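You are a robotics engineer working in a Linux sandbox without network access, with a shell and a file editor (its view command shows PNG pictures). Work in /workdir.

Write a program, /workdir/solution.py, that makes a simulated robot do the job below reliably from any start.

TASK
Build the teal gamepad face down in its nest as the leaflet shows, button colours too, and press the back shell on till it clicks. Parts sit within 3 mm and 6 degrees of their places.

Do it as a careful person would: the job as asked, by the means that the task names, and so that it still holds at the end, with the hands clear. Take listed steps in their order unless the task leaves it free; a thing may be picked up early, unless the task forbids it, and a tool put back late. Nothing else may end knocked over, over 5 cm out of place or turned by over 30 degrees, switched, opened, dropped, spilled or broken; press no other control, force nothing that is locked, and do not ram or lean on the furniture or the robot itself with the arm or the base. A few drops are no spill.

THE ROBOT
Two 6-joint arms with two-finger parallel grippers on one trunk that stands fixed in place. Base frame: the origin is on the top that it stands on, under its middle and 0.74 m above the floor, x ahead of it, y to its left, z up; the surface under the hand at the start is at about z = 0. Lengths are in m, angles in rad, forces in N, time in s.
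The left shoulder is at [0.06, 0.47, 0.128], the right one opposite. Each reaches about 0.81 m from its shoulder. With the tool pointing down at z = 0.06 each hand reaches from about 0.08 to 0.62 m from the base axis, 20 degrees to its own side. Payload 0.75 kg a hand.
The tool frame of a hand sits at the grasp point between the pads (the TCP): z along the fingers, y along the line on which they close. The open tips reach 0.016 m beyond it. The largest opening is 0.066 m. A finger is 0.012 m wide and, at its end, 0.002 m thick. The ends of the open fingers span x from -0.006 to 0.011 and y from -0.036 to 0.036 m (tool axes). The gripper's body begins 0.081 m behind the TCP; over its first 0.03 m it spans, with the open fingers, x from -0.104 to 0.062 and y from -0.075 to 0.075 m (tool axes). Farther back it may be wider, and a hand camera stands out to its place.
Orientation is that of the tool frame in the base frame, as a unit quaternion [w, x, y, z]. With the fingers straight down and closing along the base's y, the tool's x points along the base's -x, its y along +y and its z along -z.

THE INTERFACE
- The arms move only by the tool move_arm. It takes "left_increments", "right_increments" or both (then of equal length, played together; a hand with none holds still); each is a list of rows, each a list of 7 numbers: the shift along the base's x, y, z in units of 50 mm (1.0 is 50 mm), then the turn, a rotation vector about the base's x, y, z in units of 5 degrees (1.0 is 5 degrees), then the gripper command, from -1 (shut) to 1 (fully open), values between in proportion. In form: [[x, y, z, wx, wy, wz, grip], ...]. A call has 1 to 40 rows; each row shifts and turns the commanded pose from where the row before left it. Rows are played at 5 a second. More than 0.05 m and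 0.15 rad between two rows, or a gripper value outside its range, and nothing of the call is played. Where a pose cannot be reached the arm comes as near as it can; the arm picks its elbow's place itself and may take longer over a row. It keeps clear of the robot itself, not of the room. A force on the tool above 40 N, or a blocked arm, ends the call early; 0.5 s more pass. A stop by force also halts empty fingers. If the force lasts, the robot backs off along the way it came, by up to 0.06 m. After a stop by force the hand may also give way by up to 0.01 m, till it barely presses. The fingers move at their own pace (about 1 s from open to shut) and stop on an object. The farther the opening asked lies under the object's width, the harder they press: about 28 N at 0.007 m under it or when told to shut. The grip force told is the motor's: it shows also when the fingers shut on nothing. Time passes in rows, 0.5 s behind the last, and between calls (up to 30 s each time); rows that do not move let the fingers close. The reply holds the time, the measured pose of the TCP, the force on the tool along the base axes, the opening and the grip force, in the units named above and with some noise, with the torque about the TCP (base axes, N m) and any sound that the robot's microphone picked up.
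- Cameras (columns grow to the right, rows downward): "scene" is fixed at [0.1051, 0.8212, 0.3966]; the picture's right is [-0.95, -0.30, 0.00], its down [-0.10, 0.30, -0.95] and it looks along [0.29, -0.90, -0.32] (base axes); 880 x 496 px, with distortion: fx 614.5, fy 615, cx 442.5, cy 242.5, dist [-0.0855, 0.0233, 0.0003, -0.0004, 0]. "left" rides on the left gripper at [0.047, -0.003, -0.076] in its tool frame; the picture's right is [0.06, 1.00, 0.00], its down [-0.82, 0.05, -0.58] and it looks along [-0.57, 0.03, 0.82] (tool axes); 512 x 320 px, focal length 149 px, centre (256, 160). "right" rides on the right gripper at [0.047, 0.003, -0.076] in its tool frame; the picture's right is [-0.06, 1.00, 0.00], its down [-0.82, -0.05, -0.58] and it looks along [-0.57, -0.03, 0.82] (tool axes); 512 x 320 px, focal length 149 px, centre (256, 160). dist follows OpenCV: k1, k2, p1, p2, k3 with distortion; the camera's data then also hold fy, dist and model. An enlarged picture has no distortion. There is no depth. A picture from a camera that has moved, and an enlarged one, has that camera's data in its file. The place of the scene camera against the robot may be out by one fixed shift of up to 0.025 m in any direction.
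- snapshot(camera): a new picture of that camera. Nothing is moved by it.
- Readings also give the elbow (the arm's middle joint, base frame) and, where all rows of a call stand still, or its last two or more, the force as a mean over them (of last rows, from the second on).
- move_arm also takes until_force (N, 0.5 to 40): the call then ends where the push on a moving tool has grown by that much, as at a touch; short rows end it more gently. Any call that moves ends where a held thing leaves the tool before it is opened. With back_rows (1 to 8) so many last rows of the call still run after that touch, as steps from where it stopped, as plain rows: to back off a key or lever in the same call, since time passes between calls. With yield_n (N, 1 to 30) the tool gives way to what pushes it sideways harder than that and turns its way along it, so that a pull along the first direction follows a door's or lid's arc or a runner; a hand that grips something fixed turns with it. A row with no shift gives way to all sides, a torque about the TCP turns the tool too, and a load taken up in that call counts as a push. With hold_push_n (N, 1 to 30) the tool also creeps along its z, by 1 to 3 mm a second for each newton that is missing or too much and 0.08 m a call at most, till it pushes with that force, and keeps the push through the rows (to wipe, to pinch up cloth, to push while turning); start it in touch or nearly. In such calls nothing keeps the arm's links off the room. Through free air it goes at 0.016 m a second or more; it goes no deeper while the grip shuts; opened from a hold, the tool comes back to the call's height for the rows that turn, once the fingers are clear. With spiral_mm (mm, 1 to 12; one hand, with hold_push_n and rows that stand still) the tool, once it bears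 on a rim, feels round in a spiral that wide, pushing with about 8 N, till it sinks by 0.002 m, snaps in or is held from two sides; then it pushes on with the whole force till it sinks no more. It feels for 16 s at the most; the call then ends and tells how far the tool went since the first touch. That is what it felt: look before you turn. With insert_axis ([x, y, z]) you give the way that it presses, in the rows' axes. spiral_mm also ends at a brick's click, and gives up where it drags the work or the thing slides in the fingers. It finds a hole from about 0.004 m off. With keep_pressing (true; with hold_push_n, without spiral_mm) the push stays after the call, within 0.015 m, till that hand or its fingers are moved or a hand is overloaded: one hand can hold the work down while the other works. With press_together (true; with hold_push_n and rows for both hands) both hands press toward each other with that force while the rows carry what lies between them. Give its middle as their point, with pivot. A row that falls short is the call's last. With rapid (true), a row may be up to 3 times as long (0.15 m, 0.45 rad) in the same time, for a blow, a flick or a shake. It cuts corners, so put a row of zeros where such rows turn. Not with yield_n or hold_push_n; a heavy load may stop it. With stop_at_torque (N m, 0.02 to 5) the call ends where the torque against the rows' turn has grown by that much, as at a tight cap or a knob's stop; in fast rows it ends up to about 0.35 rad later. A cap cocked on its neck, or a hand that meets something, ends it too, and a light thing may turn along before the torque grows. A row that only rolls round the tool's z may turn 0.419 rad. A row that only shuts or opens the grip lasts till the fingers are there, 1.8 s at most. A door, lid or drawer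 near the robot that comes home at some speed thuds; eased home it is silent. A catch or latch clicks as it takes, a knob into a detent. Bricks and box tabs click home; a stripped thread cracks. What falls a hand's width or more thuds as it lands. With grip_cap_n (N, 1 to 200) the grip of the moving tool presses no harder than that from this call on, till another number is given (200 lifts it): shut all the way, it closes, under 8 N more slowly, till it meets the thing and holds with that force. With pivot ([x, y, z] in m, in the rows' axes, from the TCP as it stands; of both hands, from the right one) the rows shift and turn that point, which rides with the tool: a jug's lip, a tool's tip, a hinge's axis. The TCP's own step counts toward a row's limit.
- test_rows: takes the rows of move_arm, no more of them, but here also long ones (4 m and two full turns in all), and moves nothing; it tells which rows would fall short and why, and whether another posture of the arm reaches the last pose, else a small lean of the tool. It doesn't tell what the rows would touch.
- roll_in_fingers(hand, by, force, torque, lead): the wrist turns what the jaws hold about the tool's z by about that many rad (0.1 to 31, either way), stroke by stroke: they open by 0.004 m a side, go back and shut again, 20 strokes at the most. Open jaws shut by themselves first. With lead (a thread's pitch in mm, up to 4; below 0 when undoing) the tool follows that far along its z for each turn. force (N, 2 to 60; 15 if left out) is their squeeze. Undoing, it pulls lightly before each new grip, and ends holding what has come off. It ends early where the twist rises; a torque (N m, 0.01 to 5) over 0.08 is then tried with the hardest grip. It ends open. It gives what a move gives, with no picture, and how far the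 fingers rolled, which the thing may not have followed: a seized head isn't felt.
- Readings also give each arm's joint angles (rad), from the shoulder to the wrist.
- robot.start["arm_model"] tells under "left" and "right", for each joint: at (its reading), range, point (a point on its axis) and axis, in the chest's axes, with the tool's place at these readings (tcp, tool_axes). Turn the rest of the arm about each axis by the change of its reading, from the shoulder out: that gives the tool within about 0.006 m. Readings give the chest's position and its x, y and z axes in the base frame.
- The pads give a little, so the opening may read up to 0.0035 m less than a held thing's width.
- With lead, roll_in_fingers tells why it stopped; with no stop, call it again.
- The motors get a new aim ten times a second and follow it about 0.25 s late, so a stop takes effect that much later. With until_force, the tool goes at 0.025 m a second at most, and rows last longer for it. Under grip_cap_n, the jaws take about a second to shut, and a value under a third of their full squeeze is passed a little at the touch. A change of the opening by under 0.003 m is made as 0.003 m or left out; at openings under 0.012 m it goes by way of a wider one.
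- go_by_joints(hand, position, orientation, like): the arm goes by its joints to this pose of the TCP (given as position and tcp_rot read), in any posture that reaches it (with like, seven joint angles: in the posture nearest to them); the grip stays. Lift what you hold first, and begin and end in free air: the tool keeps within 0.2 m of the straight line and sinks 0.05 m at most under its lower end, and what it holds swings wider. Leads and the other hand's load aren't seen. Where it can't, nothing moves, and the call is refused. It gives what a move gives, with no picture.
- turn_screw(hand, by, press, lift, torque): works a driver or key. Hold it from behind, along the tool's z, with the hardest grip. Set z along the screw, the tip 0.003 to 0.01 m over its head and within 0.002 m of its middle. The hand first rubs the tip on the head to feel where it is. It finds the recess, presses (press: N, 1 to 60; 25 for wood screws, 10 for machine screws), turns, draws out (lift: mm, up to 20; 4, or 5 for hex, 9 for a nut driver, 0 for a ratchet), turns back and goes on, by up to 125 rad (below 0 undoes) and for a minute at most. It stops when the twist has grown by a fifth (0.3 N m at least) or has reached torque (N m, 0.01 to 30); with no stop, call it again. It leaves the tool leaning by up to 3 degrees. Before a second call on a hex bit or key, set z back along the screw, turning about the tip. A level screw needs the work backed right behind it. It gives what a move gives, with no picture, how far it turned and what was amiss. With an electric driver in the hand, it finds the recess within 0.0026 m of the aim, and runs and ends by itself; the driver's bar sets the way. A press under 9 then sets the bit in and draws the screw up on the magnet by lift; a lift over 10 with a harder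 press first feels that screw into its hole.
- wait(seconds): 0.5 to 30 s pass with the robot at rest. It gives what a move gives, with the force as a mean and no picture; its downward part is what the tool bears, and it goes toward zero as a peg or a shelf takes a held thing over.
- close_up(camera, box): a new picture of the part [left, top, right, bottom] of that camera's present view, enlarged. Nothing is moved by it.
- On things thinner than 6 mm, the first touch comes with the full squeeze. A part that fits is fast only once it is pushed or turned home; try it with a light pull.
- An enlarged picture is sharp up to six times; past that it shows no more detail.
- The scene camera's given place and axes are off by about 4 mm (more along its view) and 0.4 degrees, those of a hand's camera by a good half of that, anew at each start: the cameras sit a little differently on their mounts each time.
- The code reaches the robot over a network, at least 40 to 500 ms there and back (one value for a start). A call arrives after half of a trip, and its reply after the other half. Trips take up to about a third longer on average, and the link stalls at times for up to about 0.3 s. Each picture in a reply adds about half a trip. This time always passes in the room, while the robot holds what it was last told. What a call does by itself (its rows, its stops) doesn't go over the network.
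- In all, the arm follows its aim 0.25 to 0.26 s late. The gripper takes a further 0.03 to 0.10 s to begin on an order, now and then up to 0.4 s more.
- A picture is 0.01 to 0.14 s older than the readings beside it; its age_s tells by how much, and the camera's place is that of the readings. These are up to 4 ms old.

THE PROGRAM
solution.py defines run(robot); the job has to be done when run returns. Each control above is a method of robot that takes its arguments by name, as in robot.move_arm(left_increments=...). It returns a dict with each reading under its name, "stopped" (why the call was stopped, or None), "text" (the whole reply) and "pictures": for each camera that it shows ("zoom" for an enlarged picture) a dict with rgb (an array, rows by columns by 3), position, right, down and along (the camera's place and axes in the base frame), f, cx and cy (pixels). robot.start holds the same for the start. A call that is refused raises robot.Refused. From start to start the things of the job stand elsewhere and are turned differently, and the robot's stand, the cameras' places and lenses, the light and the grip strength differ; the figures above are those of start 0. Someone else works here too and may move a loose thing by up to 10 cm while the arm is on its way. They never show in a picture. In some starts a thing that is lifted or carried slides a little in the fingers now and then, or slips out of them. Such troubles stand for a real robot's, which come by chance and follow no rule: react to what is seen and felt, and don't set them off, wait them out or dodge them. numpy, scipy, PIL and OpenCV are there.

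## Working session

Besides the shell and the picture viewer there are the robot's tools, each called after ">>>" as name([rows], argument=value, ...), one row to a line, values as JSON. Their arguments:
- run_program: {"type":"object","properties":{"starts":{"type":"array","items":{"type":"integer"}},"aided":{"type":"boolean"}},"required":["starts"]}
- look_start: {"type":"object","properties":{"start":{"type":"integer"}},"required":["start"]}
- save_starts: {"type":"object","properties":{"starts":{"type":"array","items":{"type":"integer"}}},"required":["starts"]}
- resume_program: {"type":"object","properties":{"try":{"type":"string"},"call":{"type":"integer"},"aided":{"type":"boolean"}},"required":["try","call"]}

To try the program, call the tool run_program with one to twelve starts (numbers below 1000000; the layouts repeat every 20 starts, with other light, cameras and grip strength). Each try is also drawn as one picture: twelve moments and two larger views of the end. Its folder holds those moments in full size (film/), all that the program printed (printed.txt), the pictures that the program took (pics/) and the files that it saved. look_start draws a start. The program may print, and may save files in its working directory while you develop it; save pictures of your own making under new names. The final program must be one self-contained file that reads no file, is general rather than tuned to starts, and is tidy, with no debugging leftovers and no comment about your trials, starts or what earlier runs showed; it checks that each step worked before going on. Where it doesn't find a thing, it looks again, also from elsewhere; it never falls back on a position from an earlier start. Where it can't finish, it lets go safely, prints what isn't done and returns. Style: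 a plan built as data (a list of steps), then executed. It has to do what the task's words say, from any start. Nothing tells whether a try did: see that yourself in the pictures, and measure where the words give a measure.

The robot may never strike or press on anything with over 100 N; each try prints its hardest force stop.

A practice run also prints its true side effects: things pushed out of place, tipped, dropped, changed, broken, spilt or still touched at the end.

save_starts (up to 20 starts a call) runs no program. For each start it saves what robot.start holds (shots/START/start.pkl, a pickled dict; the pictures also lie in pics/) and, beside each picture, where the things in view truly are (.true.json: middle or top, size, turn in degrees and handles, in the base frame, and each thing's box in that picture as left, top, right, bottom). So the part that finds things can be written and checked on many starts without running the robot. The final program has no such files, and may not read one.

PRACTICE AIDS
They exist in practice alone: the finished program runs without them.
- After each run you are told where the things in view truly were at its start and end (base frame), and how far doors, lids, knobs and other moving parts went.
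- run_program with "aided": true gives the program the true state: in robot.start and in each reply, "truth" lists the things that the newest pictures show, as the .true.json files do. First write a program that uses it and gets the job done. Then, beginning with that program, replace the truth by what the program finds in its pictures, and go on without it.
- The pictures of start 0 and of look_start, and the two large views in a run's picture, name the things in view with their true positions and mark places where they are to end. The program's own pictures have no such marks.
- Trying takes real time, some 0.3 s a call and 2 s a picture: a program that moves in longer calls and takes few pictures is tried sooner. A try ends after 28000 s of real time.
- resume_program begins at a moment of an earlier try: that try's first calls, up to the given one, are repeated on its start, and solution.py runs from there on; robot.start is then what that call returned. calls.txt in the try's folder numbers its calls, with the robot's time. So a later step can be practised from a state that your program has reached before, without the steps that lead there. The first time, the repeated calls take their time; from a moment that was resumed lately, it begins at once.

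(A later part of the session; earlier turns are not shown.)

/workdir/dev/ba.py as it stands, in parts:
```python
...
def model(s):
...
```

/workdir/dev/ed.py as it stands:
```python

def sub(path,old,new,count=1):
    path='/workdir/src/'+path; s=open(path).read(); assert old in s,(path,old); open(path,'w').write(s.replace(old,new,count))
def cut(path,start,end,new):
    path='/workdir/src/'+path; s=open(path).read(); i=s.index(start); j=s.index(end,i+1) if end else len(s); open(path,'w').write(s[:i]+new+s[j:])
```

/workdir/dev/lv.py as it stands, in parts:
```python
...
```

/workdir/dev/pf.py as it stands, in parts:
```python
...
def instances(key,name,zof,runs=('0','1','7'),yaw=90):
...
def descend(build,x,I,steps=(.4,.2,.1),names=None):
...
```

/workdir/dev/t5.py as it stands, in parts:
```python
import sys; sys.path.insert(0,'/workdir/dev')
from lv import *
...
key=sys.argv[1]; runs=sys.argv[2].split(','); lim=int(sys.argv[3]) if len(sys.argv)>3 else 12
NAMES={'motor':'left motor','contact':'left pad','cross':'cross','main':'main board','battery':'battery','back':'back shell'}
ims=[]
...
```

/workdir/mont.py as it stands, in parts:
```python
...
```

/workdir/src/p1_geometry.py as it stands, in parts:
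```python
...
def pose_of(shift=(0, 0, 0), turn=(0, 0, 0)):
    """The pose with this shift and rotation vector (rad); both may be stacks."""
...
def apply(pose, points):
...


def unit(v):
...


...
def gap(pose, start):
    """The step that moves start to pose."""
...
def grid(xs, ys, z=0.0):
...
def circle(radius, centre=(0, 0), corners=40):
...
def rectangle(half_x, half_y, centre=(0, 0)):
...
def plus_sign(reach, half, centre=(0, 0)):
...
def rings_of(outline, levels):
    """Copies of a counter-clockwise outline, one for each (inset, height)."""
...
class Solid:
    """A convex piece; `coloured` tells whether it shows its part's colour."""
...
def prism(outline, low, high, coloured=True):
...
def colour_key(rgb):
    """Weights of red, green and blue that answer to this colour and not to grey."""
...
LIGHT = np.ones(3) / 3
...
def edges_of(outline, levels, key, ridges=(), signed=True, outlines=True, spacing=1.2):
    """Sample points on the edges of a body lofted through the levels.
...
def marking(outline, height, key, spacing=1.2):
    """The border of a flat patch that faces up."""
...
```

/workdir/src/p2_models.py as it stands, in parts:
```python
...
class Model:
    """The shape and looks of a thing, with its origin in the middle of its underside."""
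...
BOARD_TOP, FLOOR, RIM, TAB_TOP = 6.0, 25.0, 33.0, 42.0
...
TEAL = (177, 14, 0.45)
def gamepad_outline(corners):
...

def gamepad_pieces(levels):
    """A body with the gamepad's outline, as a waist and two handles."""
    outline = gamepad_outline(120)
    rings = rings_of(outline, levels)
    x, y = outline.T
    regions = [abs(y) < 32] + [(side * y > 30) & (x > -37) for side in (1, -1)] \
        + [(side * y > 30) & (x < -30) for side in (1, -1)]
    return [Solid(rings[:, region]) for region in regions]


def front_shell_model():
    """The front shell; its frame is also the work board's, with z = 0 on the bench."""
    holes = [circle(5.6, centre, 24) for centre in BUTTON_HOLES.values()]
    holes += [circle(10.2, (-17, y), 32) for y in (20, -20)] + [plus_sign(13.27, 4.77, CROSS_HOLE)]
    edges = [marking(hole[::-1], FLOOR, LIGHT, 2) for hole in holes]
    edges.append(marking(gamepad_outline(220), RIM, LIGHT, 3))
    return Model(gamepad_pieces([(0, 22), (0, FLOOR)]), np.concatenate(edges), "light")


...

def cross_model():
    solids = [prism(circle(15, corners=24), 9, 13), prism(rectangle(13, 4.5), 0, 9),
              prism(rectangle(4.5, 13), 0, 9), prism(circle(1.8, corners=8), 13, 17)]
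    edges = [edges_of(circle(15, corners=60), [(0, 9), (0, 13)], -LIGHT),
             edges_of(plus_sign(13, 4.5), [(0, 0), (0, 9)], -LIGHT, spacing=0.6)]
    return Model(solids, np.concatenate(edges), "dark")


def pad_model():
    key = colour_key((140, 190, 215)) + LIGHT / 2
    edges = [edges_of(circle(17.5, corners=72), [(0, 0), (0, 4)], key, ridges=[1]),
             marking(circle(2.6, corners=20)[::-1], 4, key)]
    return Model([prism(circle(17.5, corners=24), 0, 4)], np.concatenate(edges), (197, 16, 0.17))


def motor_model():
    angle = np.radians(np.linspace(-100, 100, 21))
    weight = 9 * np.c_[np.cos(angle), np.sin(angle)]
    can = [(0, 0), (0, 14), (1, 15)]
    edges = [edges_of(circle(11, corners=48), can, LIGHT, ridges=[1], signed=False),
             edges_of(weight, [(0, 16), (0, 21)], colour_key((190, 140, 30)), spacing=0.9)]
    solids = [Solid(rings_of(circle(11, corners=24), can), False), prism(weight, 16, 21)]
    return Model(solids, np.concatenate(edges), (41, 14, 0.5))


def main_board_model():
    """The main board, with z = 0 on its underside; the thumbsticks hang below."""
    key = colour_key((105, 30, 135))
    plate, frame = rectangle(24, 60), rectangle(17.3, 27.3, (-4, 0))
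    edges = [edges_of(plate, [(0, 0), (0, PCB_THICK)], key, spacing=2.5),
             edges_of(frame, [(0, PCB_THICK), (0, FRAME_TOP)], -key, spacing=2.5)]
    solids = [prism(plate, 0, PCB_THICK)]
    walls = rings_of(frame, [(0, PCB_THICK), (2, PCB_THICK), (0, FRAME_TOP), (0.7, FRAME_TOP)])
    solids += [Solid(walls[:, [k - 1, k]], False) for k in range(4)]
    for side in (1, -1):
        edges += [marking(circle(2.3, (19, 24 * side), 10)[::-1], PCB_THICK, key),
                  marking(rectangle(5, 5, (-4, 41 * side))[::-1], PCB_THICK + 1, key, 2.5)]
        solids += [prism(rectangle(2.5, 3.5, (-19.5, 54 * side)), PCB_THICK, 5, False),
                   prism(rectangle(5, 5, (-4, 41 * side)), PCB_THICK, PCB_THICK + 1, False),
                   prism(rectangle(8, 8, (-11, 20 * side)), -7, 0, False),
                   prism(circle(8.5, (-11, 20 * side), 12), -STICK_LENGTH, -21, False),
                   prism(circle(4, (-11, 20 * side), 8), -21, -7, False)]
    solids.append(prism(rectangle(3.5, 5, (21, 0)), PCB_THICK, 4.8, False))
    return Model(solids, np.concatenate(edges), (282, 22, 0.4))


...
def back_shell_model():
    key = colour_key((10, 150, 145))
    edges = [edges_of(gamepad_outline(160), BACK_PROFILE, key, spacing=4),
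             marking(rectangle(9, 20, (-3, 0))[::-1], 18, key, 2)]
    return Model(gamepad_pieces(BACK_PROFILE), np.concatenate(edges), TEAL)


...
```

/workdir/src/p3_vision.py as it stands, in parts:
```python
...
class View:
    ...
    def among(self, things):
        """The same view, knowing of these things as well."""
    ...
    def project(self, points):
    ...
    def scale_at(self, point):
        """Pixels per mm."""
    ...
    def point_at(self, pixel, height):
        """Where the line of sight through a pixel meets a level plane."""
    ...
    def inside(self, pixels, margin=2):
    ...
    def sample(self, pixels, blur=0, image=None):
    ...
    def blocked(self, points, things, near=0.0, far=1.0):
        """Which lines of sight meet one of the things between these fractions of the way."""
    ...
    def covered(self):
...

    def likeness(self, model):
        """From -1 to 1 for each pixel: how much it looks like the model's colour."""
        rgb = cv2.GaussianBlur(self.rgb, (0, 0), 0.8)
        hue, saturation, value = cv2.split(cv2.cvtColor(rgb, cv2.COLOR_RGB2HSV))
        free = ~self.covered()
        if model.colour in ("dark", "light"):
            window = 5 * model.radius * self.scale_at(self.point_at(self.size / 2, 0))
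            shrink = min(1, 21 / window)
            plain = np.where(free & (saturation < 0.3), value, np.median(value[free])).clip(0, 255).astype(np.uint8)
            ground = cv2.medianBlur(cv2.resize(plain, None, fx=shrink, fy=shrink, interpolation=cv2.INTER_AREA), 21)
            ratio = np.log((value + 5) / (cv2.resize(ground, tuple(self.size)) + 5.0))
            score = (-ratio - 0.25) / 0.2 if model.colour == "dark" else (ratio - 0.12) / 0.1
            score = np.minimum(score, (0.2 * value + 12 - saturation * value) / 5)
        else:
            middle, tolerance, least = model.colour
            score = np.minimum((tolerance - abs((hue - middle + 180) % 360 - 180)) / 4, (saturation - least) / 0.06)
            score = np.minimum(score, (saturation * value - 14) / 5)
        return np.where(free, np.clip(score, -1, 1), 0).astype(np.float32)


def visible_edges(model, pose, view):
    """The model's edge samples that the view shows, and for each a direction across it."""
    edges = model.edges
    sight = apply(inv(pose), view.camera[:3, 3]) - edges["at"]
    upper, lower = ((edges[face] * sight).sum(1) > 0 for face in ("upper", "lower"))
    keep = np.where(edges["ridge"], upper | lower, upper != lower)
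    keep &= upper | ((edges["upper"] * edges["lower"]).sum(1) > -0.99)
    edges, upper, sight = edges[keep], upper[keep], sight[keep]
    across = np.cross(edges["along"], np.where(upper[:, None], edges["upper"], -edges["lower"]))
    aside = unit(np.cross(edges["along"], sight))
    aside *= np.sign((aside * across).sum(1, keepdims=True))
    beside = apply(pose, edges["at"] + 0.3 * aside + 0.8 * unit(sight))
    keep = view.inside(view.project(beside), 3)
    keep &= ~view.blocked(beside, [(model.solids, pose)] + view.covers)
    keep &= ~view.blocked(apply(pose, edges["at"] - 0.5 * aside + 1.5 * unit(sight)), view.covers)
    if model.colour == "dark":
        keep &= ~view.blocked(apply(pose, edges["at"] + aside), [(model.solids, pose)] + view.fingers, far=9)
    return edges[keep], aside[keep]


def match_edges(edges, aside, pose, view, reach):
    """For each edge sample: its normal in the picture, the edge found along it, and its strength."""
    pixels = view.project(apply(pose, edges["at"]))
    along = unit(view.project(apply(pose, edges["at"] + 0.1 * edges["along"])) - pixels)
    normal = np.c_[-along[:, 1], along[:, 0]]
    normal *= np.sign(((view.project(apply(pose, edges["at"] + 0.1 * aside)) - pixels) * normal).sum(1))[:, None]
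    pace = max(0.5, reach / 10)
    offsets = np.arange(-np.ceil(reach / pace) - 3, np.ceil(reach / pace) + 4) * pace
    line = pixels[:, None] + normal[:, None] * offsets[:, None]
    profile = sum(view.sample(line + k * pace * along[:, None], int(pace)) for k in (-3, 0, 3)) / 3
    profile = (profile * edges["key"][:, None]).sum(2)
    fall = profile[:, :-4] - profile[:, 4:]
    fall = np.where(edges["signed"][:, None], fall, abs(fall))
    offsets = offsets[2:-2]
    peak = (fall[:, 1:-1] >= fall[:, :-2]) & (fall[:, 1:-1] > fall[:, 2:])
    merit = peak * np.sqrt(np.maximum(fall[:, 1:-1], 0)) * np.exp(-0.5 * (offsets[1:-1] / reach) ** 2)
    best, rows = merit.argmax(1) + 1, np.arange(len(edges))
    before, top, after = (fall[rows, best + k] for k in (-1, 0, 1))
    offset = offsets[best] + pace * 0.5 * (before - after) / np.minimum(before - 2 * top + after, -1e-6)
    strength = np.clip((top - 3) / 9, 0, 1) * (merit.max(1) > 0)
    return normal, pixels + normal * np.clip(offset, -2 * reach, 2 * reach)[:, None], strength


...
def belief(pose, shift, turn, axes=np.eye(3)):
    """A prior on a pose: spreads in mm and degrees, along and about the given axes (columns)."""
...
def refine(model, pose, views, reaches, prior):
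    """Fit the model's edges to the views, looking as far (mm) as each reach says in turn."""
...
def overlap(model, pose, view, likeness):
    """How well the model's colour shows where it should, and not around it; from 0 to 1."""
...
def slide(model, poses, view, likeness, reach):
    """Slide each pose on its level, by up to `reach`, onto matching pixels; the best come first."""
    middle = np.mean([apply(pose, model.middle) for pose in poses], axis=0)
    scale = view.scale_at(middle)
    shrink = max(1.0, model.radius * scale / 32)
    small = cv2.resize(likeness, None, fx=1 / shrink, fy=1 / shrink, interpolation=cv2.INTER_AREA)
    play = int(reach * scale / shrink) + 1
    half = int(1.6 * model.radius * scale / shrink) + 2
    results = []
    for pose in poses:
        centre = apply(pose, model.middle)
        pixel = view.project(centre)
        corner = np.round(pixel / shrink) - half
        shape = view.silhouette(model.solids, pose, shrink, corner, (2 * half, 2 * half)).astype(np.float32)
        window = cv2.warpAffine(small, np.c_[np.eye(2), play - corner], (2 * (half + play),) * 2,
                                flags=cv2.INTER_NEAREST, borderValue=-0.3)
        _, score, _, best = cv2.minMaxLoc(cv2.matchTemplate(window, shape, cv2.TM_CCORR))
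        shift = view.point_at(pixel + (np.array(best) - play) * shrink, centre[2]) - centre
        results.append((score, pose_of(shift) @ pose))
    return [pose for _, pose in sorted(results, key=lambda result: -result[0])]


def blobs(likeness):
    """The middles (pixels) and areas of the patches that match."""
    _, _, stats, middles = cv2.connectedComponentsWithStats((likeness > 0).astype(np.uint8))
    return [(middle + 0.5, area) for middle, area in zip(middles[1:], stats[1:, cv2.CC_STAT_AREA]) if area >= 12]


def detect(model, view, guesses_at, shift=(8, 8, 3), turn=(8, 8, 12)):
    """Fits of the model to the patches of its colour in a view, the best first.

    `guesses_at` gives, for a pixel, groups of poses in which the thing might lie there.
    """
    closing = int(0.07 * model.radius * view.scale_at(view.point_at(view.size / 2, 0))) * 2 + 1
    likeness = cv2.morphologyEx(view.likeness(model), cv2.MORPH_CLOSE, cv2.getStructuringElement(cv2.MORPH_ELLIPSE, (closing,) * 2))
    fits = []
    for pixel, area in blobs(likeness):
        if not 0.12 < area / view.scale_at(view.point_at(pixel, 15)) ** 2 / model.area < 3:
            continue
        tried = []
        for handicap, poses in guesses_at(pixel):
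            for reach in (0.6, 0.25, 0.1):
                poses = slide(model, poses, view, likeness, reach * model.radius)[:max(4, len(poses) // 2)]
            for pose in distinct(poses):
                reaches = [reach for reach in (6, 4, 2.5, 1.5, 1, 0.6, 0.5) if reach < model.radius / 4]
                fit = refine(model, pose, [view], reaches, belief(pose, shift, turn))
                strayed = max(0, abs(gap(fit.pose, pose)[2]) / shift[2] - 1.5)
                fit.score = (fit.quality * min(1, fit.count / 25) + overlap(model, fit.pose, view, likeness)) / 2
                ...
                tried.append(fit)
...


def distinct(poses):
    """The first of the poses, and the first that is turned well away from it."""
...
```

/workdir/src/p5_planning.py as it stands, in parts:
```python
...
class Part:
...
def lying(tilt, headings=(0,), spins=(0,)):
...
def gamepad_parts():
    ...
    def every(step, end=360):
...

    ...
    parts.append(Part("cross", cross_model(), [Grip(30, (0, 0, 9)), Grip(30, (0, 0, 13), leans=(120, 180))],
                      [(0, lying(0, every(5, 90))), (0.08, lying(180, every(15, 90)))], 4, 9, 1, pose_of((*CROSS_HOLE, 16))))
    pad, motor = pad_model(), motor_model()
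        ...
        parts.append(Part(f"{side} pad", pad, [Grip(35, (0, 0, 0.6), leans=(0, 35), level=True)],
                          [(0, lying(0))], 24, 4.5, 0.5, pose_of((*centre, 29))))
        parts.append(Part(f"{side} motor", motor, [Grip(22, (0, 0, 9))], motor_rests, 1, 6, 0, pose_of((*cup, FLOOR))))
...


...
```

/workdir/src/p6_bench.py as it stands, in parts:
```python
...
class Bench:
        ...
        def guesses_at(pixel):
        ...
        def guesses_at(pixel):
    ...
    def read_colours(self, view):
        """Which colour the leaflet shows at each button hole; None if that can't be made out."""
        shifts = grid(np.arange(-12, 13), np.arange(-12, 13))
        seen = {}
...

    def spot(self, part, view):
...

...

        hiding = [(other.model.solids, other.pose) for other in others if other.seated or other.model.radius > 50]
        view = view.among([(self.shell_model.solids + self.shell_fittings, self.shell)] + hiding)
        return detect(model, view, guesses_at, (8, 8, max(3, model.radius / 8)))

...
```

View /workdir/v/a.png

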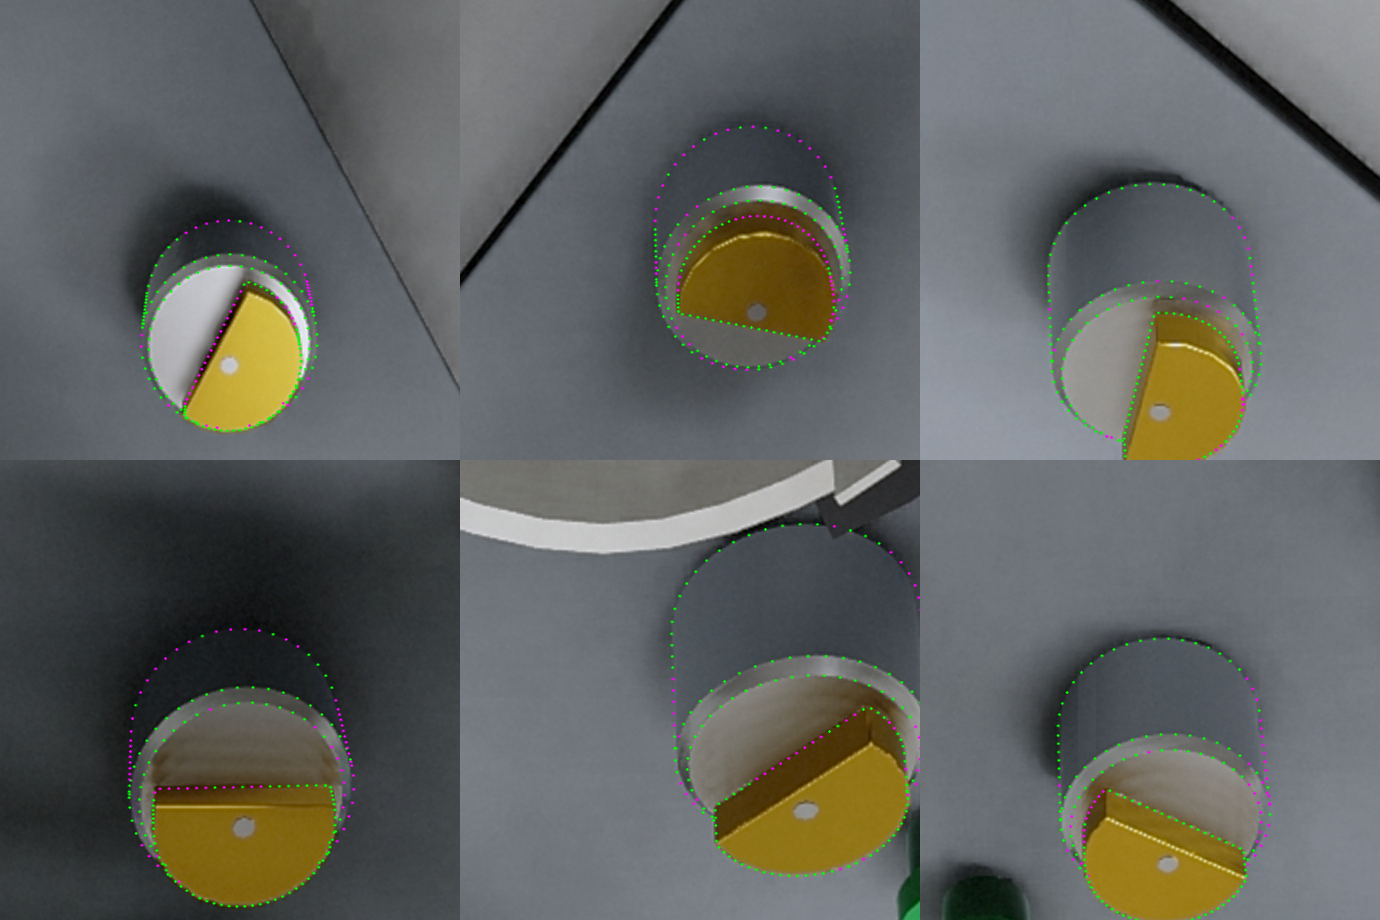

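```bash
cd /workdir; python3 - <<'E'
import sys; sys.path.insert(0,'/workdir/dev')
from ed import *
cut('p2_models.py','def motor_model','def main_board_model','''def motor_model():
    """A steel can under a brass weight that lies toward x."""
    key = colour_key((190, 140, 30))
    angle = np.radians(np.linspace(-103.5, 103.5, 21))
    weight = 8.6 * np.c_[np.cos(angle), np.sin(angle)]
    can = [(1, 0), (0, 1), (0, 15), (1, 16)]
    edges = [edges_of(circle(11, corners=48), can, LIGHT, ridges=[0, 2, 3], signed=False),
             edges_of(weight, [(0, 16.5), (0, 20.7)], key, ridges=[1], spacing=0.9),
             marking(circle(1.1, corners=10)[::-1], 21, key)]
    solids = [Solid(rings_of(circle(11, corners=24), can), False), prism(weight, 16.5, 20.7)]
    return Model(solids, np.concatenate(edges), (41, 14, 0.5))


''')
sub('p3_vision.py','if not 0.12 < area','if not 0.05 < area')
E
python3 dev/t5.py motor 1,7,0 0;  python3 dev/t5.py cross 1,7,0 12
```

```text
1 48 upright rumb s0.82 q0.70 n247 [-3.9  2.4 -0. ] tilt 0 yaw 95 true 0 6 0.7s []
1 50 upright rumb s0.81 q0.69 n244 [-4.4  3.6  0.2] tilt 0 yaw 95 true 0 6 0.7s []
1 52 upright rumb s0.91 q0.85 n227 [-4.7  1.3  0.9] tilt 1 yaw 95 true 0 6 0.7s []
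1 78 upright rumb s0.84 q0.82 n143 [-2.3 -2.7 -3.8] tilt 90 yaw 86 true 90 -94 0.7s []
1 80 upright rumb s0.86 q0.85 n128 [-2.5 -1.9 -4.1] tilt 90 yaw 85 true 90 -94 1.3s []
1 82 upright rumb s0.82 q0.81 n143 [-1.8 -3.1 -3.8] tilt 90 yaw 85 true 90 -94 0.7s []
7 48 upright rumb s0.81 q0.71 n242 [-0.5  0.1 -0.9] tilt 3 yaw -14 true 0 -104 0.8s []
7 50 upright rumb s0.91 q0.85 n214 [-1.5  1.  -1.3] tilt 1 yaw -14 true 0 -104 1.5s ['0.76']
7 52 upright rumb s0.83 q0.75 n230 [-1.1 -0.4 -1.1] tilt 1 yaw -14 true 0 -104 0.8s []
7 66 upright rumb s0.83 q0.74 n248 [-0.8 -1.9 -1.3] tilt 1 yaw 168 true 0 78 0.7s []
7 68 upright rumb s0.83 q0.73 n250 [-1.1 -0.8 -1.1] tilt 1 yaw 168 true 0 78 0.7s []
7 70 upright rumb s0.82 q0.73 n243 [-1.2 -1.8 -1. ] tilt 1 yaw 167 true 0 78 0.7s []
0 60 upright rumb s0.85 q0.76 n240 [ 0.1 -1.  -0.2] tilt 1 yaw 120 true 0 29 0.7s []
0 62 upright rumb s0.76 q0.58 n251 [ 0.2 -0.3 -1.1] tilt 0 yaw 120 true 0 29 0.7s []
0 64 upright rumb s0.89 q0.84 n235 [-0.7 -1.3 -0.1] tilt 1 yaw 119 true 0 29 0.7s []
0 66 upright rumb s0.80 q0.70 n220 [-0.7  0.6 -1.6] tilt 3 yaw 11 true 0 -80 0.8s []
0 68 upright rumb s0.88 q0.85 n209 [-1.4  1.2 -2.6] tilt 1 yaw 10 true 0 -80 0.9s []
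0 70 upright rumb s0.89 q0.83 n220 [-1.2 -0.4 -1.9] tilt 1 yaw 12 true 0 -80 0.8s []
1 90 direction cr s0.74 q0.90 n37 [66.4 28.   0.4] tilt 27 yaw 48 true 0 112 0.3s ['0.56', '0.06']
1 93 direction cr s0.60 q0.57 n131 [-3.   7.3  4.2] tilt 3 yaw -1 true 0 112 0.2s []
1 95 direction cr s0.38 q0.40 n99 [-5.2 -3.2  5.1] tilt 14 yaw 1 true 0 112 0.2s []
7 103 direction cr s0.86 q0.97 n88 [ 1.2 -1.2 -0.3] tilt 1 yaw 17 true 0 -101 0.1s []
7 105 direction cr s0.54 q0.53 n131 [ 1.1 -0.4  0.3] tilt 0 yaw 25 true 0 -101 0.2s ['0.42']
7 107 direction cr s0.61 q0.50 n131 [ 0.9  0.3 -1.7] tilt 1 yaw -7 true 0 -101 0.2s ['0.25']
0 105 direction cr s0.70 q0.81 n82 [-3.8 -1.7  0.2] tilt 7 yaw 75 true 0 38 0.3s ['0.48', '0.45']
0 107 direction cr s0.65 q0.88 n17 [62.1 13.7  0.6] tilt 179 yaw -105 true 0 38 0.3s ['0.51']
0 109 direction cr s0.66 q0.62 n26 [58.2  3.2  1.8] tilt 171 yaw -145 true 0 38 0.3s ['0.52']
```

View /workdir/v/a.png

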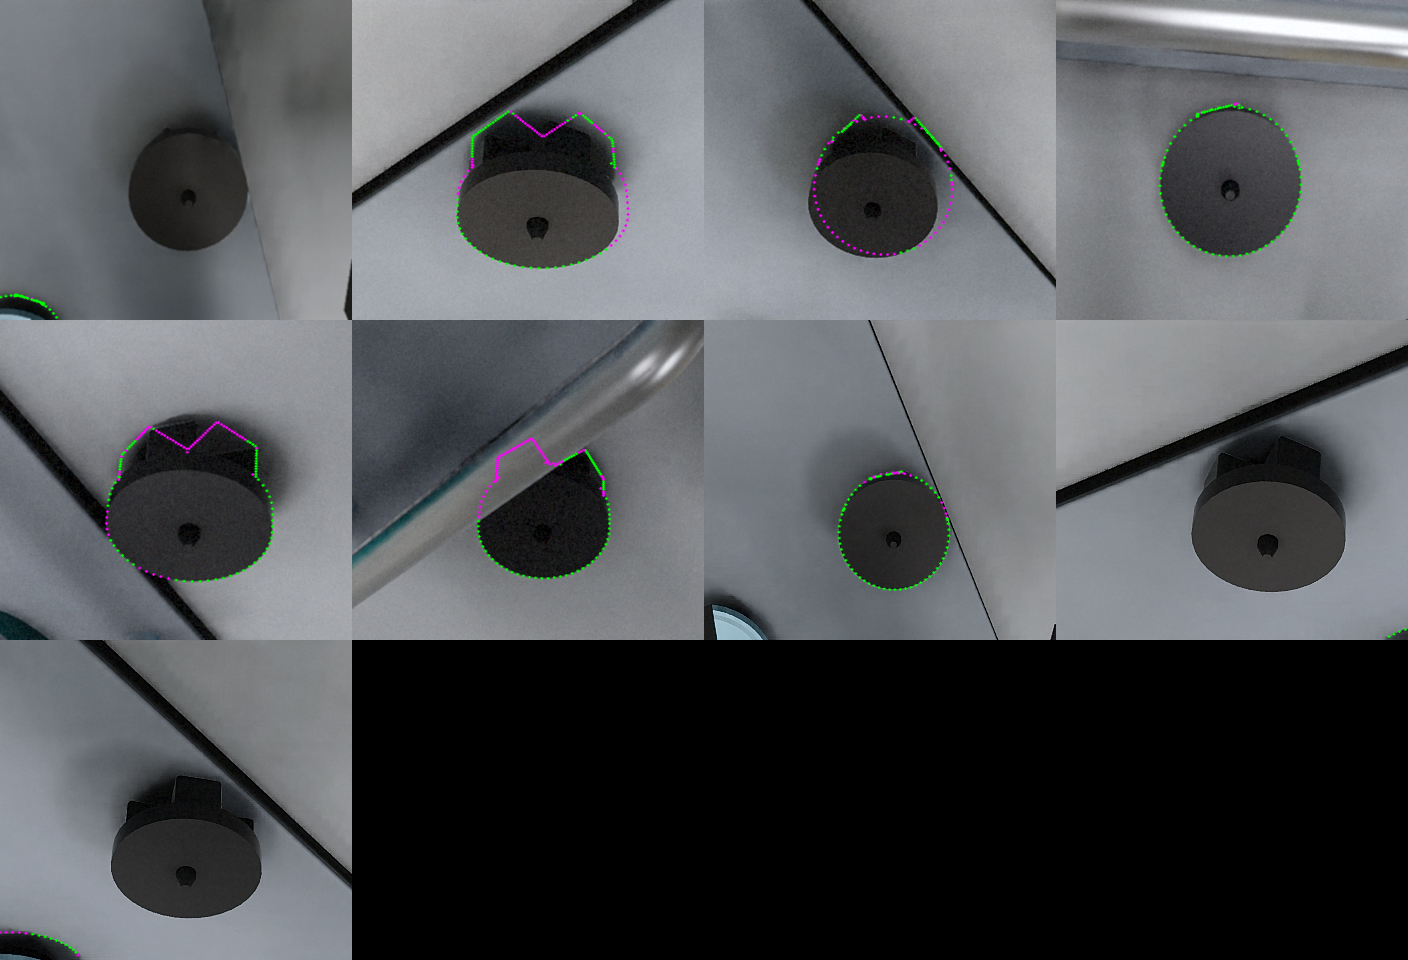

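```bash
cd /workdir; python3 - <<'E'
import sys; sys.path.insert(0,'/workdir/dev')
from ed import *
cut('p2_models.py','def cross_model','def pad_model','''def cross_model(lifted):
    """A disc on four arms; the arms stand out from their shadow only once it is lifted."""
    nub = [(0, 13), (0, 16), (1, 17)]
    solids = [prism(circle(15, corners=24), 9, 13), prism(rectangle(13, 4.5), 0, 9),
              prism(rectangle(4.5, 13), 0, 9), Solid(rings_of(circle(2, corners=12), nub))]
    edges = [edges_of(circle(15, corners=72), [(0, 9 if lifted else 12.9), (0, 13)], LIGHT, ridges=[1], signed=False),
             edges_of(circle(2, corners=20), nub, LIGHT, signed=False)]
    if lifted:
        edges.append(edges_of(plus_sign(13, 4.5), [(0, 0), (0, 9)], -LIGHT, spacing=0.5))
    return Model(solids, np.concatenate(edges), "dark")


''')
sub('p5_planning.py','cross_model()','cross_model(False)')
sub('p5_planning.py','[(0, lying(0, every(5, 90))), (0.08, lying(180, every(15, 90)))]','[(0, lying(0))]')
sub('p3_vision.py','''        keep &= ~view.blocked(apply(pose, edges["at"] + aside), [(model.solids, pose)] + view.fingers, far=9)''',
'''        behind = view.blocked(apply(pose, edges["at"] + aside), [(model.solids, pose)] + view.fingers, far=9)
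        keep &= ~(behind & edges["signed"])''')
sub('p3_vision.py','''    def likeness(self''','''    def share(self, model, pose):
        """How much of a thing is in the picture and not hidden by others."""
        points = apply(pose, model.surface)
        return (self.inside(self.project(points)) & ~self.blocked(points, self.covers, far=0.99)).mean()

    def grain(self, blur):
        """For each pixel, the doubled direction of the edge there as a vector of length 0 to 1."""
        image = 16 * np.sqrt(cv2.GaussianBlur(self.rgb, (0, 0), blur))
        dx, dy = (cv2.Sobel(image, -1, *order, scale=blur / 8) for order in ((1, 0), (0, 1)))
        xx, yy, xy = ((a * b).sum(2) for a, b in ((dx, dx), (dy, dy), (dx, dy)))
        return np.dstack([xx - yy, 2 * xy]) * (~self.covered() / (xx + yy + 20))[..., None]

    def likeness(self''')
sub('p3_vision.py','''def blobs(''','''def snap(model, poses, view, grain, reach):
    """Slide each pose on its level, by up to `reach`, onto edges that run like its own; the best come first."""
    results = []
    for pose in poses:
        edges, _ = visible_edges(model, pose, view.among([]))
        edges = edges[::len(edges) // 100 + 1]
        centre = apply(pose, model.middle)
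        shifts = grid(*[np.linspace(-reach, reach, 2 * int(min(14, reach / 0.6)) + 1)] * 2)
        at = apply(pose, edges["at"])
        x, y = unit(view.project(apply(pose, edges["at"] + 0.1 * edges["along"])) - view.project(at)).T
        if len(edges) >= 8:
            scores = (view.sample(view.project(at + shifts[:, None]), image=grain) * np.c_[y * y - x * x, -2 * x * y]).sum(2)
            results.append((scores.mean(1).max(), pose_of(shifts[scores.mean(1).argmax()]) @ pose))
    return [pose for _, pose in sorted(results, key=lambda result: -result[0])]


def blobs(''')
sub('p3_vision.py','''        centre = apply(pose, model.middle)
        shifts =''','''        shifts =''')
cut('p3_vision.py','''    closing = int(''','def distinct','''    scale = view.scale_at(view.point_at(view.size / 2, 0))
    closing = cv2.getStructuringElement(cv2.MORPH_ELLIPSE, (int(0.07 * model.radius * scale) * 2 + 1,) * 2)
    likeness = cv2.morphologyEx(view.likeness(model), cv2.MORPH_CLOSE, closing)
    grain = view.grain(max(1.0, 0.35 * scale))
    fits = []
    for pixel, area in blobs(likeness):
        if not 0.05 < area / view.scale_at(view.point_at(pixel, 15)) ** 2 / model.area < 4:
            continue
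        tried = []
        for handicap, poses in guesses_at(pixel):
            for reach in (0.6, 0.25, 0.1):
                poses = slide(model, poses, view, likeness, reach * model.radius)[:max(4, len(poses) // 2)]
            if model.colour == "dark":
                poses = snap(model, poses, view, grain, 0.6 * model.radius)
            for pose in distinct(poses):
                reaches = [reach for reach in (6, 4, 2.5, 1.5, 1, 0.6, 0.5) if reach < model.radius / 4]
                fit = refine(model, pose, [view], reaches[2:] if model.colour == "dark" else reaches, belief(pose, shift, turn))
                strayed = max(0, abs(gap(fit.pose, pose)[2]) / shift[2] - 1.5)
                fit.score = (fit.quality + overlap(model, fit.pose, view, likeness)) / 2 - handicap - 0.05 * strayed
                fit.score *= min(1, 0.3 + view.share(model, fit.pose))
                tried.append(fit)
        fits += sorted(tried, key=lambda fit: -fit.score)[:1]
    return sorted(fits, key=lambda fit: -fit.score)


''')
sub('p6_bench.py','''        view = view.among([(self.shell_model.solids + self.shell_fittings, self.shell)] + hiding)''',
'''        tall = [solid for solid in self.board_fittings if solid.points[:, 2].max() > FLOOR]
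        view = view.among([(self.shell_model.solids + self.shell_fittings + tall, self.shell)] + hiding)''')
E
python3 dev/t5.py cross 1,7,0 12
```

```text
1 90 direction cr s0.61 q0.68 n128 [-0.2  0.2 -0.7] tilt 1 yaw 4 true 0 112 0.1s ['0.36', '0.09']
1 93 direction cr s0.69 q0.84 n134 [ 1.7  1.7 -0.3] tilt 0 yaw 1 true 0 112 0.1s []
1 95 direction cr s0.60 q0.80 n130 [1.6 0.6 0.1] tilt 1 yaw 1 true 0 112 0.1s []
7 103 direction cr s0.81 q0.87 n120 [ 1.2 -1.3 -0.1] tilt 7 yaw -3 true 0 -101 0.0s []
7 105 direction cr s0.70 q0.85 n134 [ 0.7 -0.2  0.6] tilt 0 yaw 0 true 0 -101 0.1s []
7 107 direction cr s0.57 q0.71 n54 [-1.6 -3.1  1.5] tilt 3 yaw -3 true 0 -101 0.1s ['0.22']
0 105 direction cr s0.66 q0.74 n128 [-4.  -2.2  1.4] tilt 0 yaw 0 true 0 38 0.1s ['0.53', '0.26']
0 107 direction cr s0.70 q0.83 n133 [-3.7 -0.3  1.9] tilt 0 yaw 1 true 0 38 0.1s []
0 109 direction cr s0.68 q0.82 n133 [-4.5 -2.8  1. ] tilt 1 yaw 2 true 0 38 0.1s []
```

View /workdir/v/a.png

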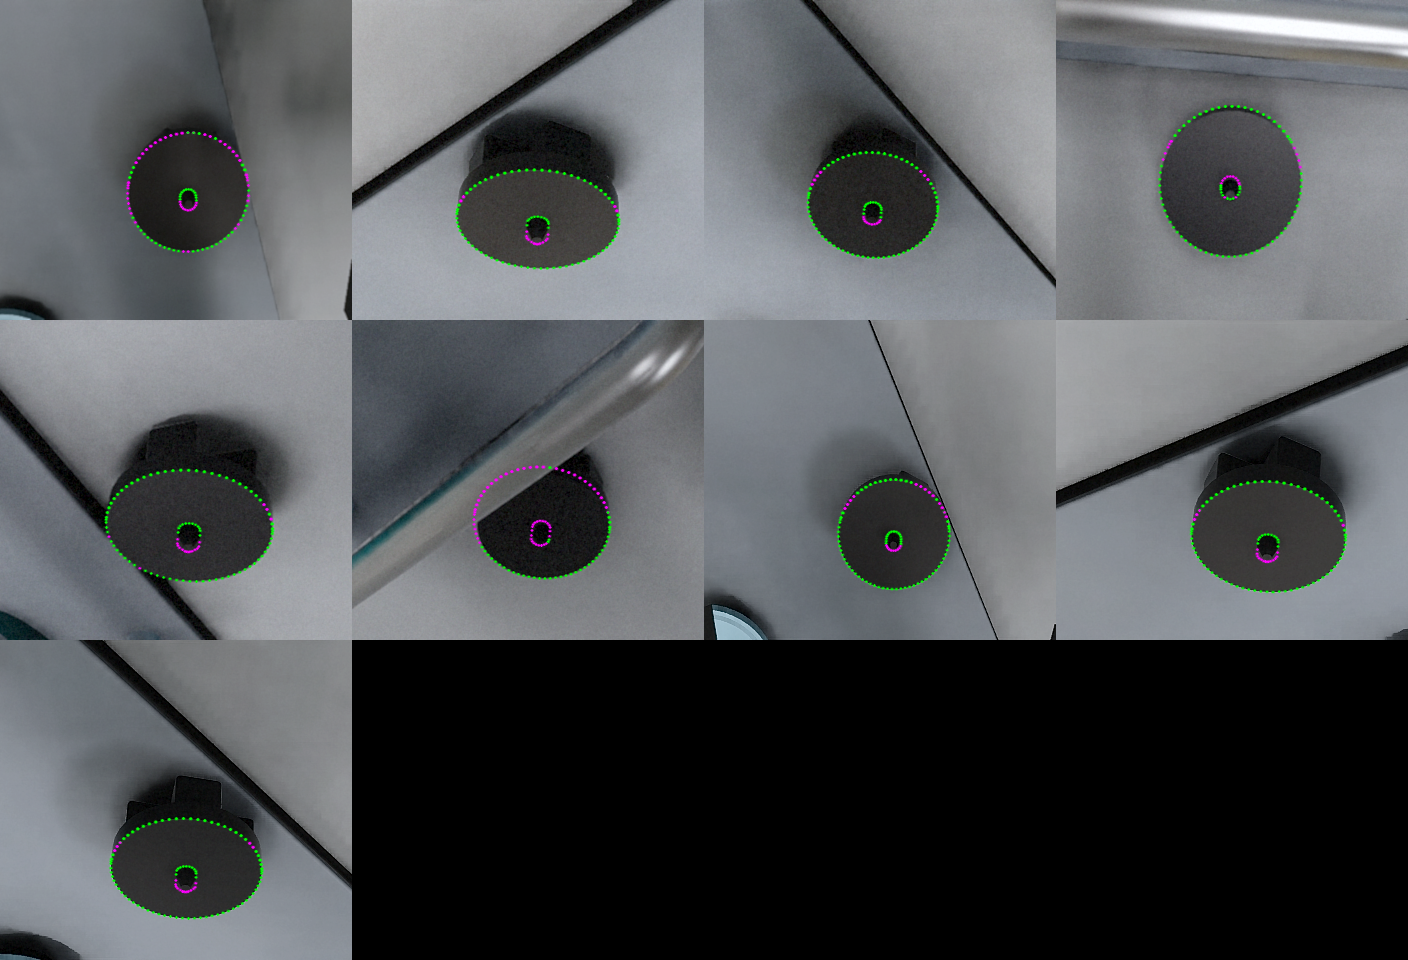

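```bash
cd /workdir; python3 - <<'E'
import sys; sys.path.insert(0,'/workdir/dev')
from ed import *
cut('p2_models.py','    nub = [(0, 13)','    if lifted','''    solids = [prism(circle(15, corners=24), 9, 13), prism(rectangle(13, 4.5), 0, 9),
              prism(rectangle(4.5, 13), 0, 9), prism(circle(2, corners=12), 13, 17)]
    nub = edges_of(circle(2, corners=20), [(0, 13), (0, 16)], LIGHT, signed=False, spacing=0.6)
    edges = [edges_of(circle(15, corners=72), [(0, 9), (0, 13)], LIGHT, ridges=[1], signed=False), nub[nub["at"][:, 2] < 16]]
''')
sub('p3_vision.py','''    profile = (profile * edges["key"][:, None]).sum(2)
''','''    brightness = np.clip(profile.mean((1, 2)) / 90, 0.45, 1)
    profile = (profile * edges["key"][:, None]).sum(2) / brightness[:, None]
''')
E
python3 dev/t5.py cross 1,7,0 0; python3 dev/t5.py green 7,0 0; python3 dev/t5.py contact 1,7 0; cp /dev/null /tmp/o; python3 dev/t5.py battery 1,7,0 0; python3 dev/t5.py main 1,7,0 0; python3 dev/t5.py back 1,7,0 6 0
```

```text
1 90 direction cr s0.69 q0.85 n127 [ 0.   0.9 -2.1] tilt 0 yaw -2 true 0 112 0.1s ['0.31', '0.17']
1 93 direction cr s0.72 q0.90 n131 [ 1.4  2.  -0. ] tilt 0 yaw 3 true 0 112 0.1s []
1 95 direction cr s0.62 q0.85 n129 [ 1.6  0.6 -0. ] tilt 1 yaw 3 true 0 112 0.1s []
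7 103 direction cr s0.84 q0.93 n125 [ 1.2 -1.1 -0.5] tilt 1 yaw -2 true 0 -101 0.0s []
7 105 direction cr s0.72 q0.88 n131 [ 0.9 -0.3  0.4] tilt 0 yaw 1 true 0 -101 0.1s ['0.04']
7 107 direction cr s0.66 q0.88 n52 [-0.1 -0.9 -0.5] tilt 1 yaw 3 true 0 -101 0.1s ['0.35']
0 105 direction cr s0.72 q0.87 n127 [-4.  -2.2  1.3] tilt 1 yaw 1 true 0 38 0.1s ['0.24', '0.21']
0 107 direction cr s0.74 q0.90 n131 [-4.2 -0.   2.4] tilt 0 yaw -3 true 0 38 0.1s []
0 109 direction cr s0.72 q0.89 n131 [-5.1 -3.5  1.7] tilt 1 yaw -0 true 0 38 0.1s ['0.30']
7 60 green pad bu s0.81 q0.77 n85 [-0.7  0.3 -1.8] tilt 1 yaw 2 true 0 1 0.1s []
7 62 green pad bu s0.90 q0.92 n99 [-1.9  1.6 -1.3] tilt 1 yaw 21 true 0 1 0.1s []
7 64 green pad bu s0.80 q0.83 n96 [-2.  -0.9 -0.2] tilt 1 yaw -7 true 0 1 0.1s []
0 72 green pad bu s0.76 q0.70 n86 [-0.9  0.3 -2.3] tilt 0 yaw 10 true 0 86 0.1s []
0 74 green pad bu s0.80 q0.88 n99 [-2.1  2.1 -1.7] tilt 0 yaw -4 true 0 86 0.1s []
0 76 green pad bu s0.80 q0.84 n96 [-1.6 -0.9 -1.6] tilt 1 yaw -2 true 0 86 0.1s []
1 97 contact pad s0.89 q0.84 n124 [ 1.9 -0.5 -2.2] tilt 1 yaw -1 true 0 -90 0.0s []
1 99 contact pad s0.84 q0.73 n131 [ 1.5  1.3 -2.3] tilt 0 yaw 7 true 0 -90 0.1s ['0.60']
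1 101 contact pad s0.85 q0.76 n130 [ 1.3 -0.9 -2. ] tilt 1 yaw 3 true 0 -90 0.0s []
1 109 contact pad s0.85 q0.83 n124 [ 2.5 -0.5 -1.2] tilt 1 yaw 1 true 0 -90 0.1s ['0.54', '0.46']
1 111 contact pad s0.86 q0.75 n131 [ 1.8  1.9 -1.7] tilt 0 yaw 6 true 0 -90 0.1s ['0.78', '0.45']
1 113 contact pad s0.85 q0.77 n131 [ 2.4 -0.6 -1.5] tilt 1 yaw 0 true 0 -90 0.1s ['0.60', '0.46', '0.17']
7 85 contact pad s0.87 q0.84 n124 [-0.1 -1.3 -0.9] tilt 1 yaw 3 true 0 -90 0.1s ['0.79', '0.26', '0.26']
7 87 contact pad s0.83 q0.74 n131 [-0.4  1.1 -1.1] tilt 0 yaw -3 true 0 -90 0.1s ['0.54']
7 89 contact pad s0.83 q0.76 n131 [-0.9 -0.5 -2.4] tilt 1 yaw -2 true 0 -90 0.1s ['0.50', '0.18']
7 97 contact pad s0.82 q0.83 n124 [ 0.3 -1.  -1. ] tilt 1 yaw -0 true 0 -90 0.1s ['0.51', '0.32', '0.26']
7 99 contact pad s0.83 q0.74 n131 [-0.   1.  -0.8] tilt 0 yaw -0 true 0 -90 0.1s ['0.75', '0.25', '0.18']
7 101 contact pad s0.62 q0.48 n130 [ 3.9  6.6 -9.6] tilt 4 yaw -5 true 0 -90 0.1s ['0.58', '0.48', '0.18', '0.17']
1 42 flat battery s0.81 q0.76 n215 [-3.3 -0.  -3.2] tilt 1 yaw 179 true 0 -90 0.2s ['0.13']
1 44 flat battery s0.52 q0.55 n215 [ 0.9 -4.6 -4.9] tilt 16 yaw 180 true 0 -90 0.1s []
1 46 flat battery s0.84 q0.73 n216 [ 3.4  0.7 -5.8] tilt 16 yaw -180 true 0 -90 0.2s ['0.33']
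7 72 flat battery s0.65 q0.68 n215 [ 0.7  2.5 -7.7] tilt 11 yaw 71 true 0 -19 0.3s ['0.36', '0.18', '0.11']
7 74 flat battery s0.54 q0.41 n173 [ 7.6 -2.8 -3.5] tilt 11 yaw 71 true 0 -19 0.2s ['0.27', '0.11']
7 76 flat battery s0.80 q0.67 n216 [ 2.   6.1 -6.3] tilt 16 yaw 68 true 0 -19 0.2s ['0.29']
0 42 flat battery s0.77 q0.77 n215 [ 2.5  0.8 -4.7] tilt 3 yaw -179 true 0 -90 0.3s ['0.19', '0.19']
0 44 flat battery s0.77 q0.67 n216 [ 9.1 -0.9 -6.1] tilt 16 yaw 176 true 0 -90 0.3s ['0.50', '0.25']
0 46 flat battery s0.84 q0.93 n215 [ 2.6  1.  -3. ] tilt 0 yaw -179 true 0 -90 0.1s []
1 54 main board s0.75 q0.81 n241 [-2.8 -0.9 -2.8] tilt 1 yaw -1 true 0 -90 0.4s []
1 56 main board s0.78 q0.86 n242 [-3.  -0.9 -3.1] tilt 1 yaw -1 true 0 -90 0.4s []
1 58 main board s0.85 q0.96 n256 [-2.5 -1.5 -2.5] tilt 0 yaw -1 true 0 -90 0.6s []
7 36 main board s0.83 q0.92 n260 [ 0.   2.  -1.2] tilt 0 yaw -0 true 0 -90 0.5s []
7 38 main board s0.83 q0.93 n256 [ 0.   1.3 -2. ] tilt 1 yaw -0 true 0 -90 0.4s []
7 40 main board s0.85 q0.98 n257 [ 0.3  1.3 -1.4] tilt 0 yaw 0 true 0 -90 0.5s []
0 48 main board s0.58 q0.62 n175 [ 0.   0.1 -1.2] tilt 51 yaw 26 true 49 -69 0.4s []
0 50 main board s0.59 q0.56 n92 [ 20.1 -55.9  -0.7] tilt 49 yaw 7 true 49 -69 0.4s []
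0 52 main board s0.47 q0.49 n142 [-20.4  53.4   2.8] tilt 47 yaw 18 true 49 -69 0.5s []
1 103 teal back sh s0.73 q0.60 n154 [-0.8 -2.3 -1.3] tilt 10 yaw -1 true 0 -90 0.2s []
1 105 teal back sh s0.84 q0.73 n191 [ 2.8 -1.3 -1.5] tilt 0 yaw -1 true 0 -90 0.3s []
1 107 teal back sh s0.82 q0.72 n184 [ 2.2 -1.7 -1.1] tilt 1 yaw -1 true 0 -90 0.2s []
7 91 teal back sh s0.70 q0.55 n161 [-2.6 -2.  -0. ] tilt 9 yaw -0 true 0 -90 0.2s []
7 93 teal back sh s0.81 q0.70 n189 [ 0.9 -0.3 -1. ] tilt 0 yaw 0 true 0 -90 0.2s []
7 95 teal back sh s0.80 q0.70 n183 [ 0.  -0.4 -1.6] tilt 1 yaw 0 true 0 -90 0.2s []
0 99 teal back sh s0.69 q0.56 n182 [-6.3 -0.  -2. ] tilt 7 yaw 0 true 0 -90 0.2s []
0 101 teal back sh s0.84 q0.72 n190 [-3.3  0.9 -0.8] tilt 0 yaw 1 true 0 -90 0.2s []
0 103 teal back sh s0.83 q0.72 n186 [-3.6  0.1 -0.8] tilt 1 yaw 1 true 0 -90 0.2s []
```

View /workdir/v/a.png

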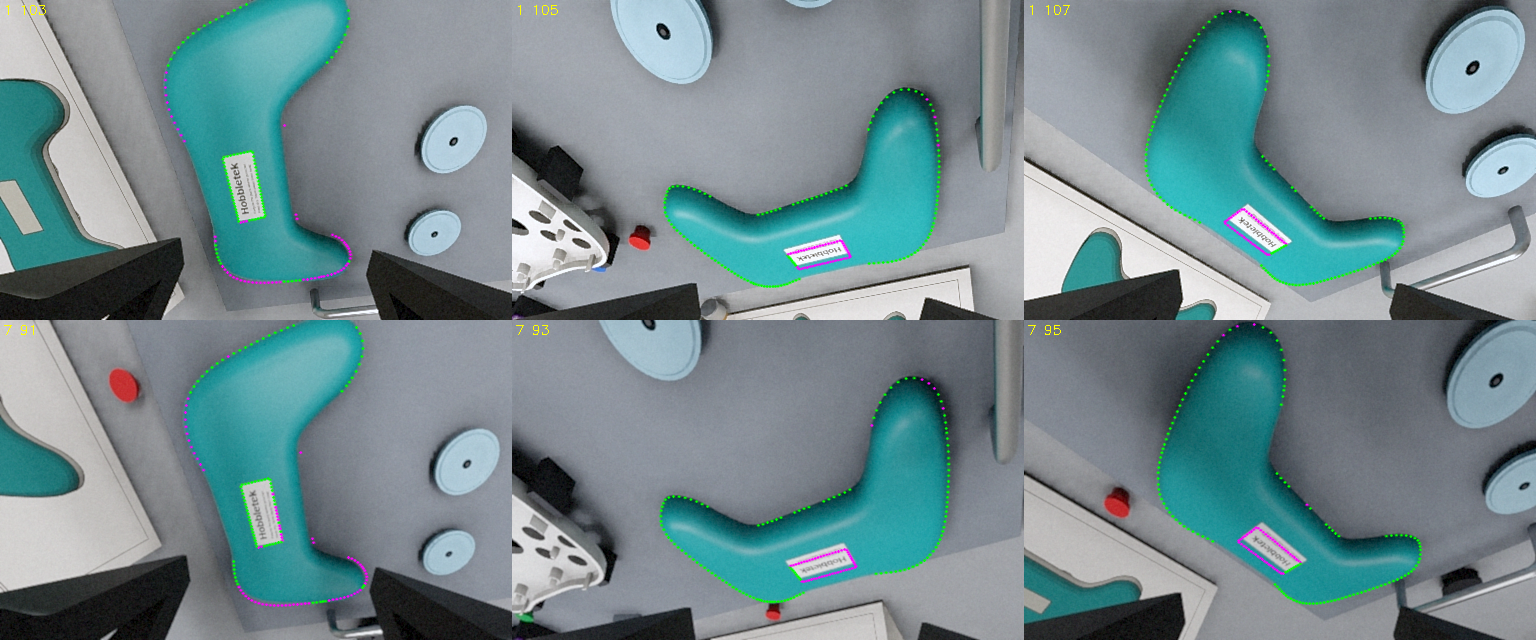

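```bash
cd /workdir; python3 - <<'E'
import sys; sys.path.insert(0,'/workdir/dev')
from ed import *
cut('p2_models.py','def gamepad_pieces','def front_shell_model','''def gamepad_pieces(levels):
    """A body with the gamepad's outline, as a waist and two handles of three pieces each."""
    outline = gamepad_outline(160)
    rings = rings_of(outline, [(inset + 0.4, z) for inset, z in levels])
    x, y = outline.T
    regions = [abs(y) < 25]
    for out in (y, -y):
        regions += [(out > 21) & (out < 38), (out > 34) & (x > -43), (out > 34) & (x < -38)]
    return [Solid(rings[:, region]) for region in regions]


''')
sub('p2_models.py','rectangle(9, 20, (-3, 0))','rectangle(9, 20, (-6, 0))')
E
cat > /tmp/a.py <<'E'
import sys; sys.path.insert(0,'/workdir/dev')
from pf import *
I=instances('back','back shell',0); print(len(I))
def build(x):
    lx,hx,hy,a,b,c,d,e,f,g,top=x
    prof=[(0,0),(0,a),(b,c),(d,e),(f,g),(11,top)]
    key = colour_key((10, 150, 145))
    edges = [edges_of(gamepad_outline(160), prof, key, spacing=4), marking(rectangle(hx, hy, (lx, 0))[::-1], top, key, 2)]
    return Model(gamepad_pieces(prof), np.concatenate(edges), TEAL)
x=descend(build,[-6,9,20,6,.9,10.6,3.5,14.5,7.4,17.1,18],I,(.3,))
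E
time python3 /tmp/a.py; python3 dev/t5.py battery 7,0 4 >/dev/null; cp v/a.png /tmp/1.png; python3 dev/t5.py contact 7 4 >/dev/null; cp v/a.png /tmp/2.png; python3 dev/t5.py main 0 3 20 >/dev/null; cp v/a.png /tmp/3.png; python3 mont.py v/a.png 1 1 /tmp/1.png /tmp/2.png /tmp/3.png
```

```text
9
0.3 [-5.7  8.4 19.4  5.7  1.2 10.9  3.8 14.5  7.7 17.1 17.1] 0.439
0.3 [-5.4  8.1 20.6  4.5  1.5 11.2  3.8 14.5  7.7 17.1 16.8] 0.502
real	0m11.482s
user	0m11.358s
sys	0m0.111s
```

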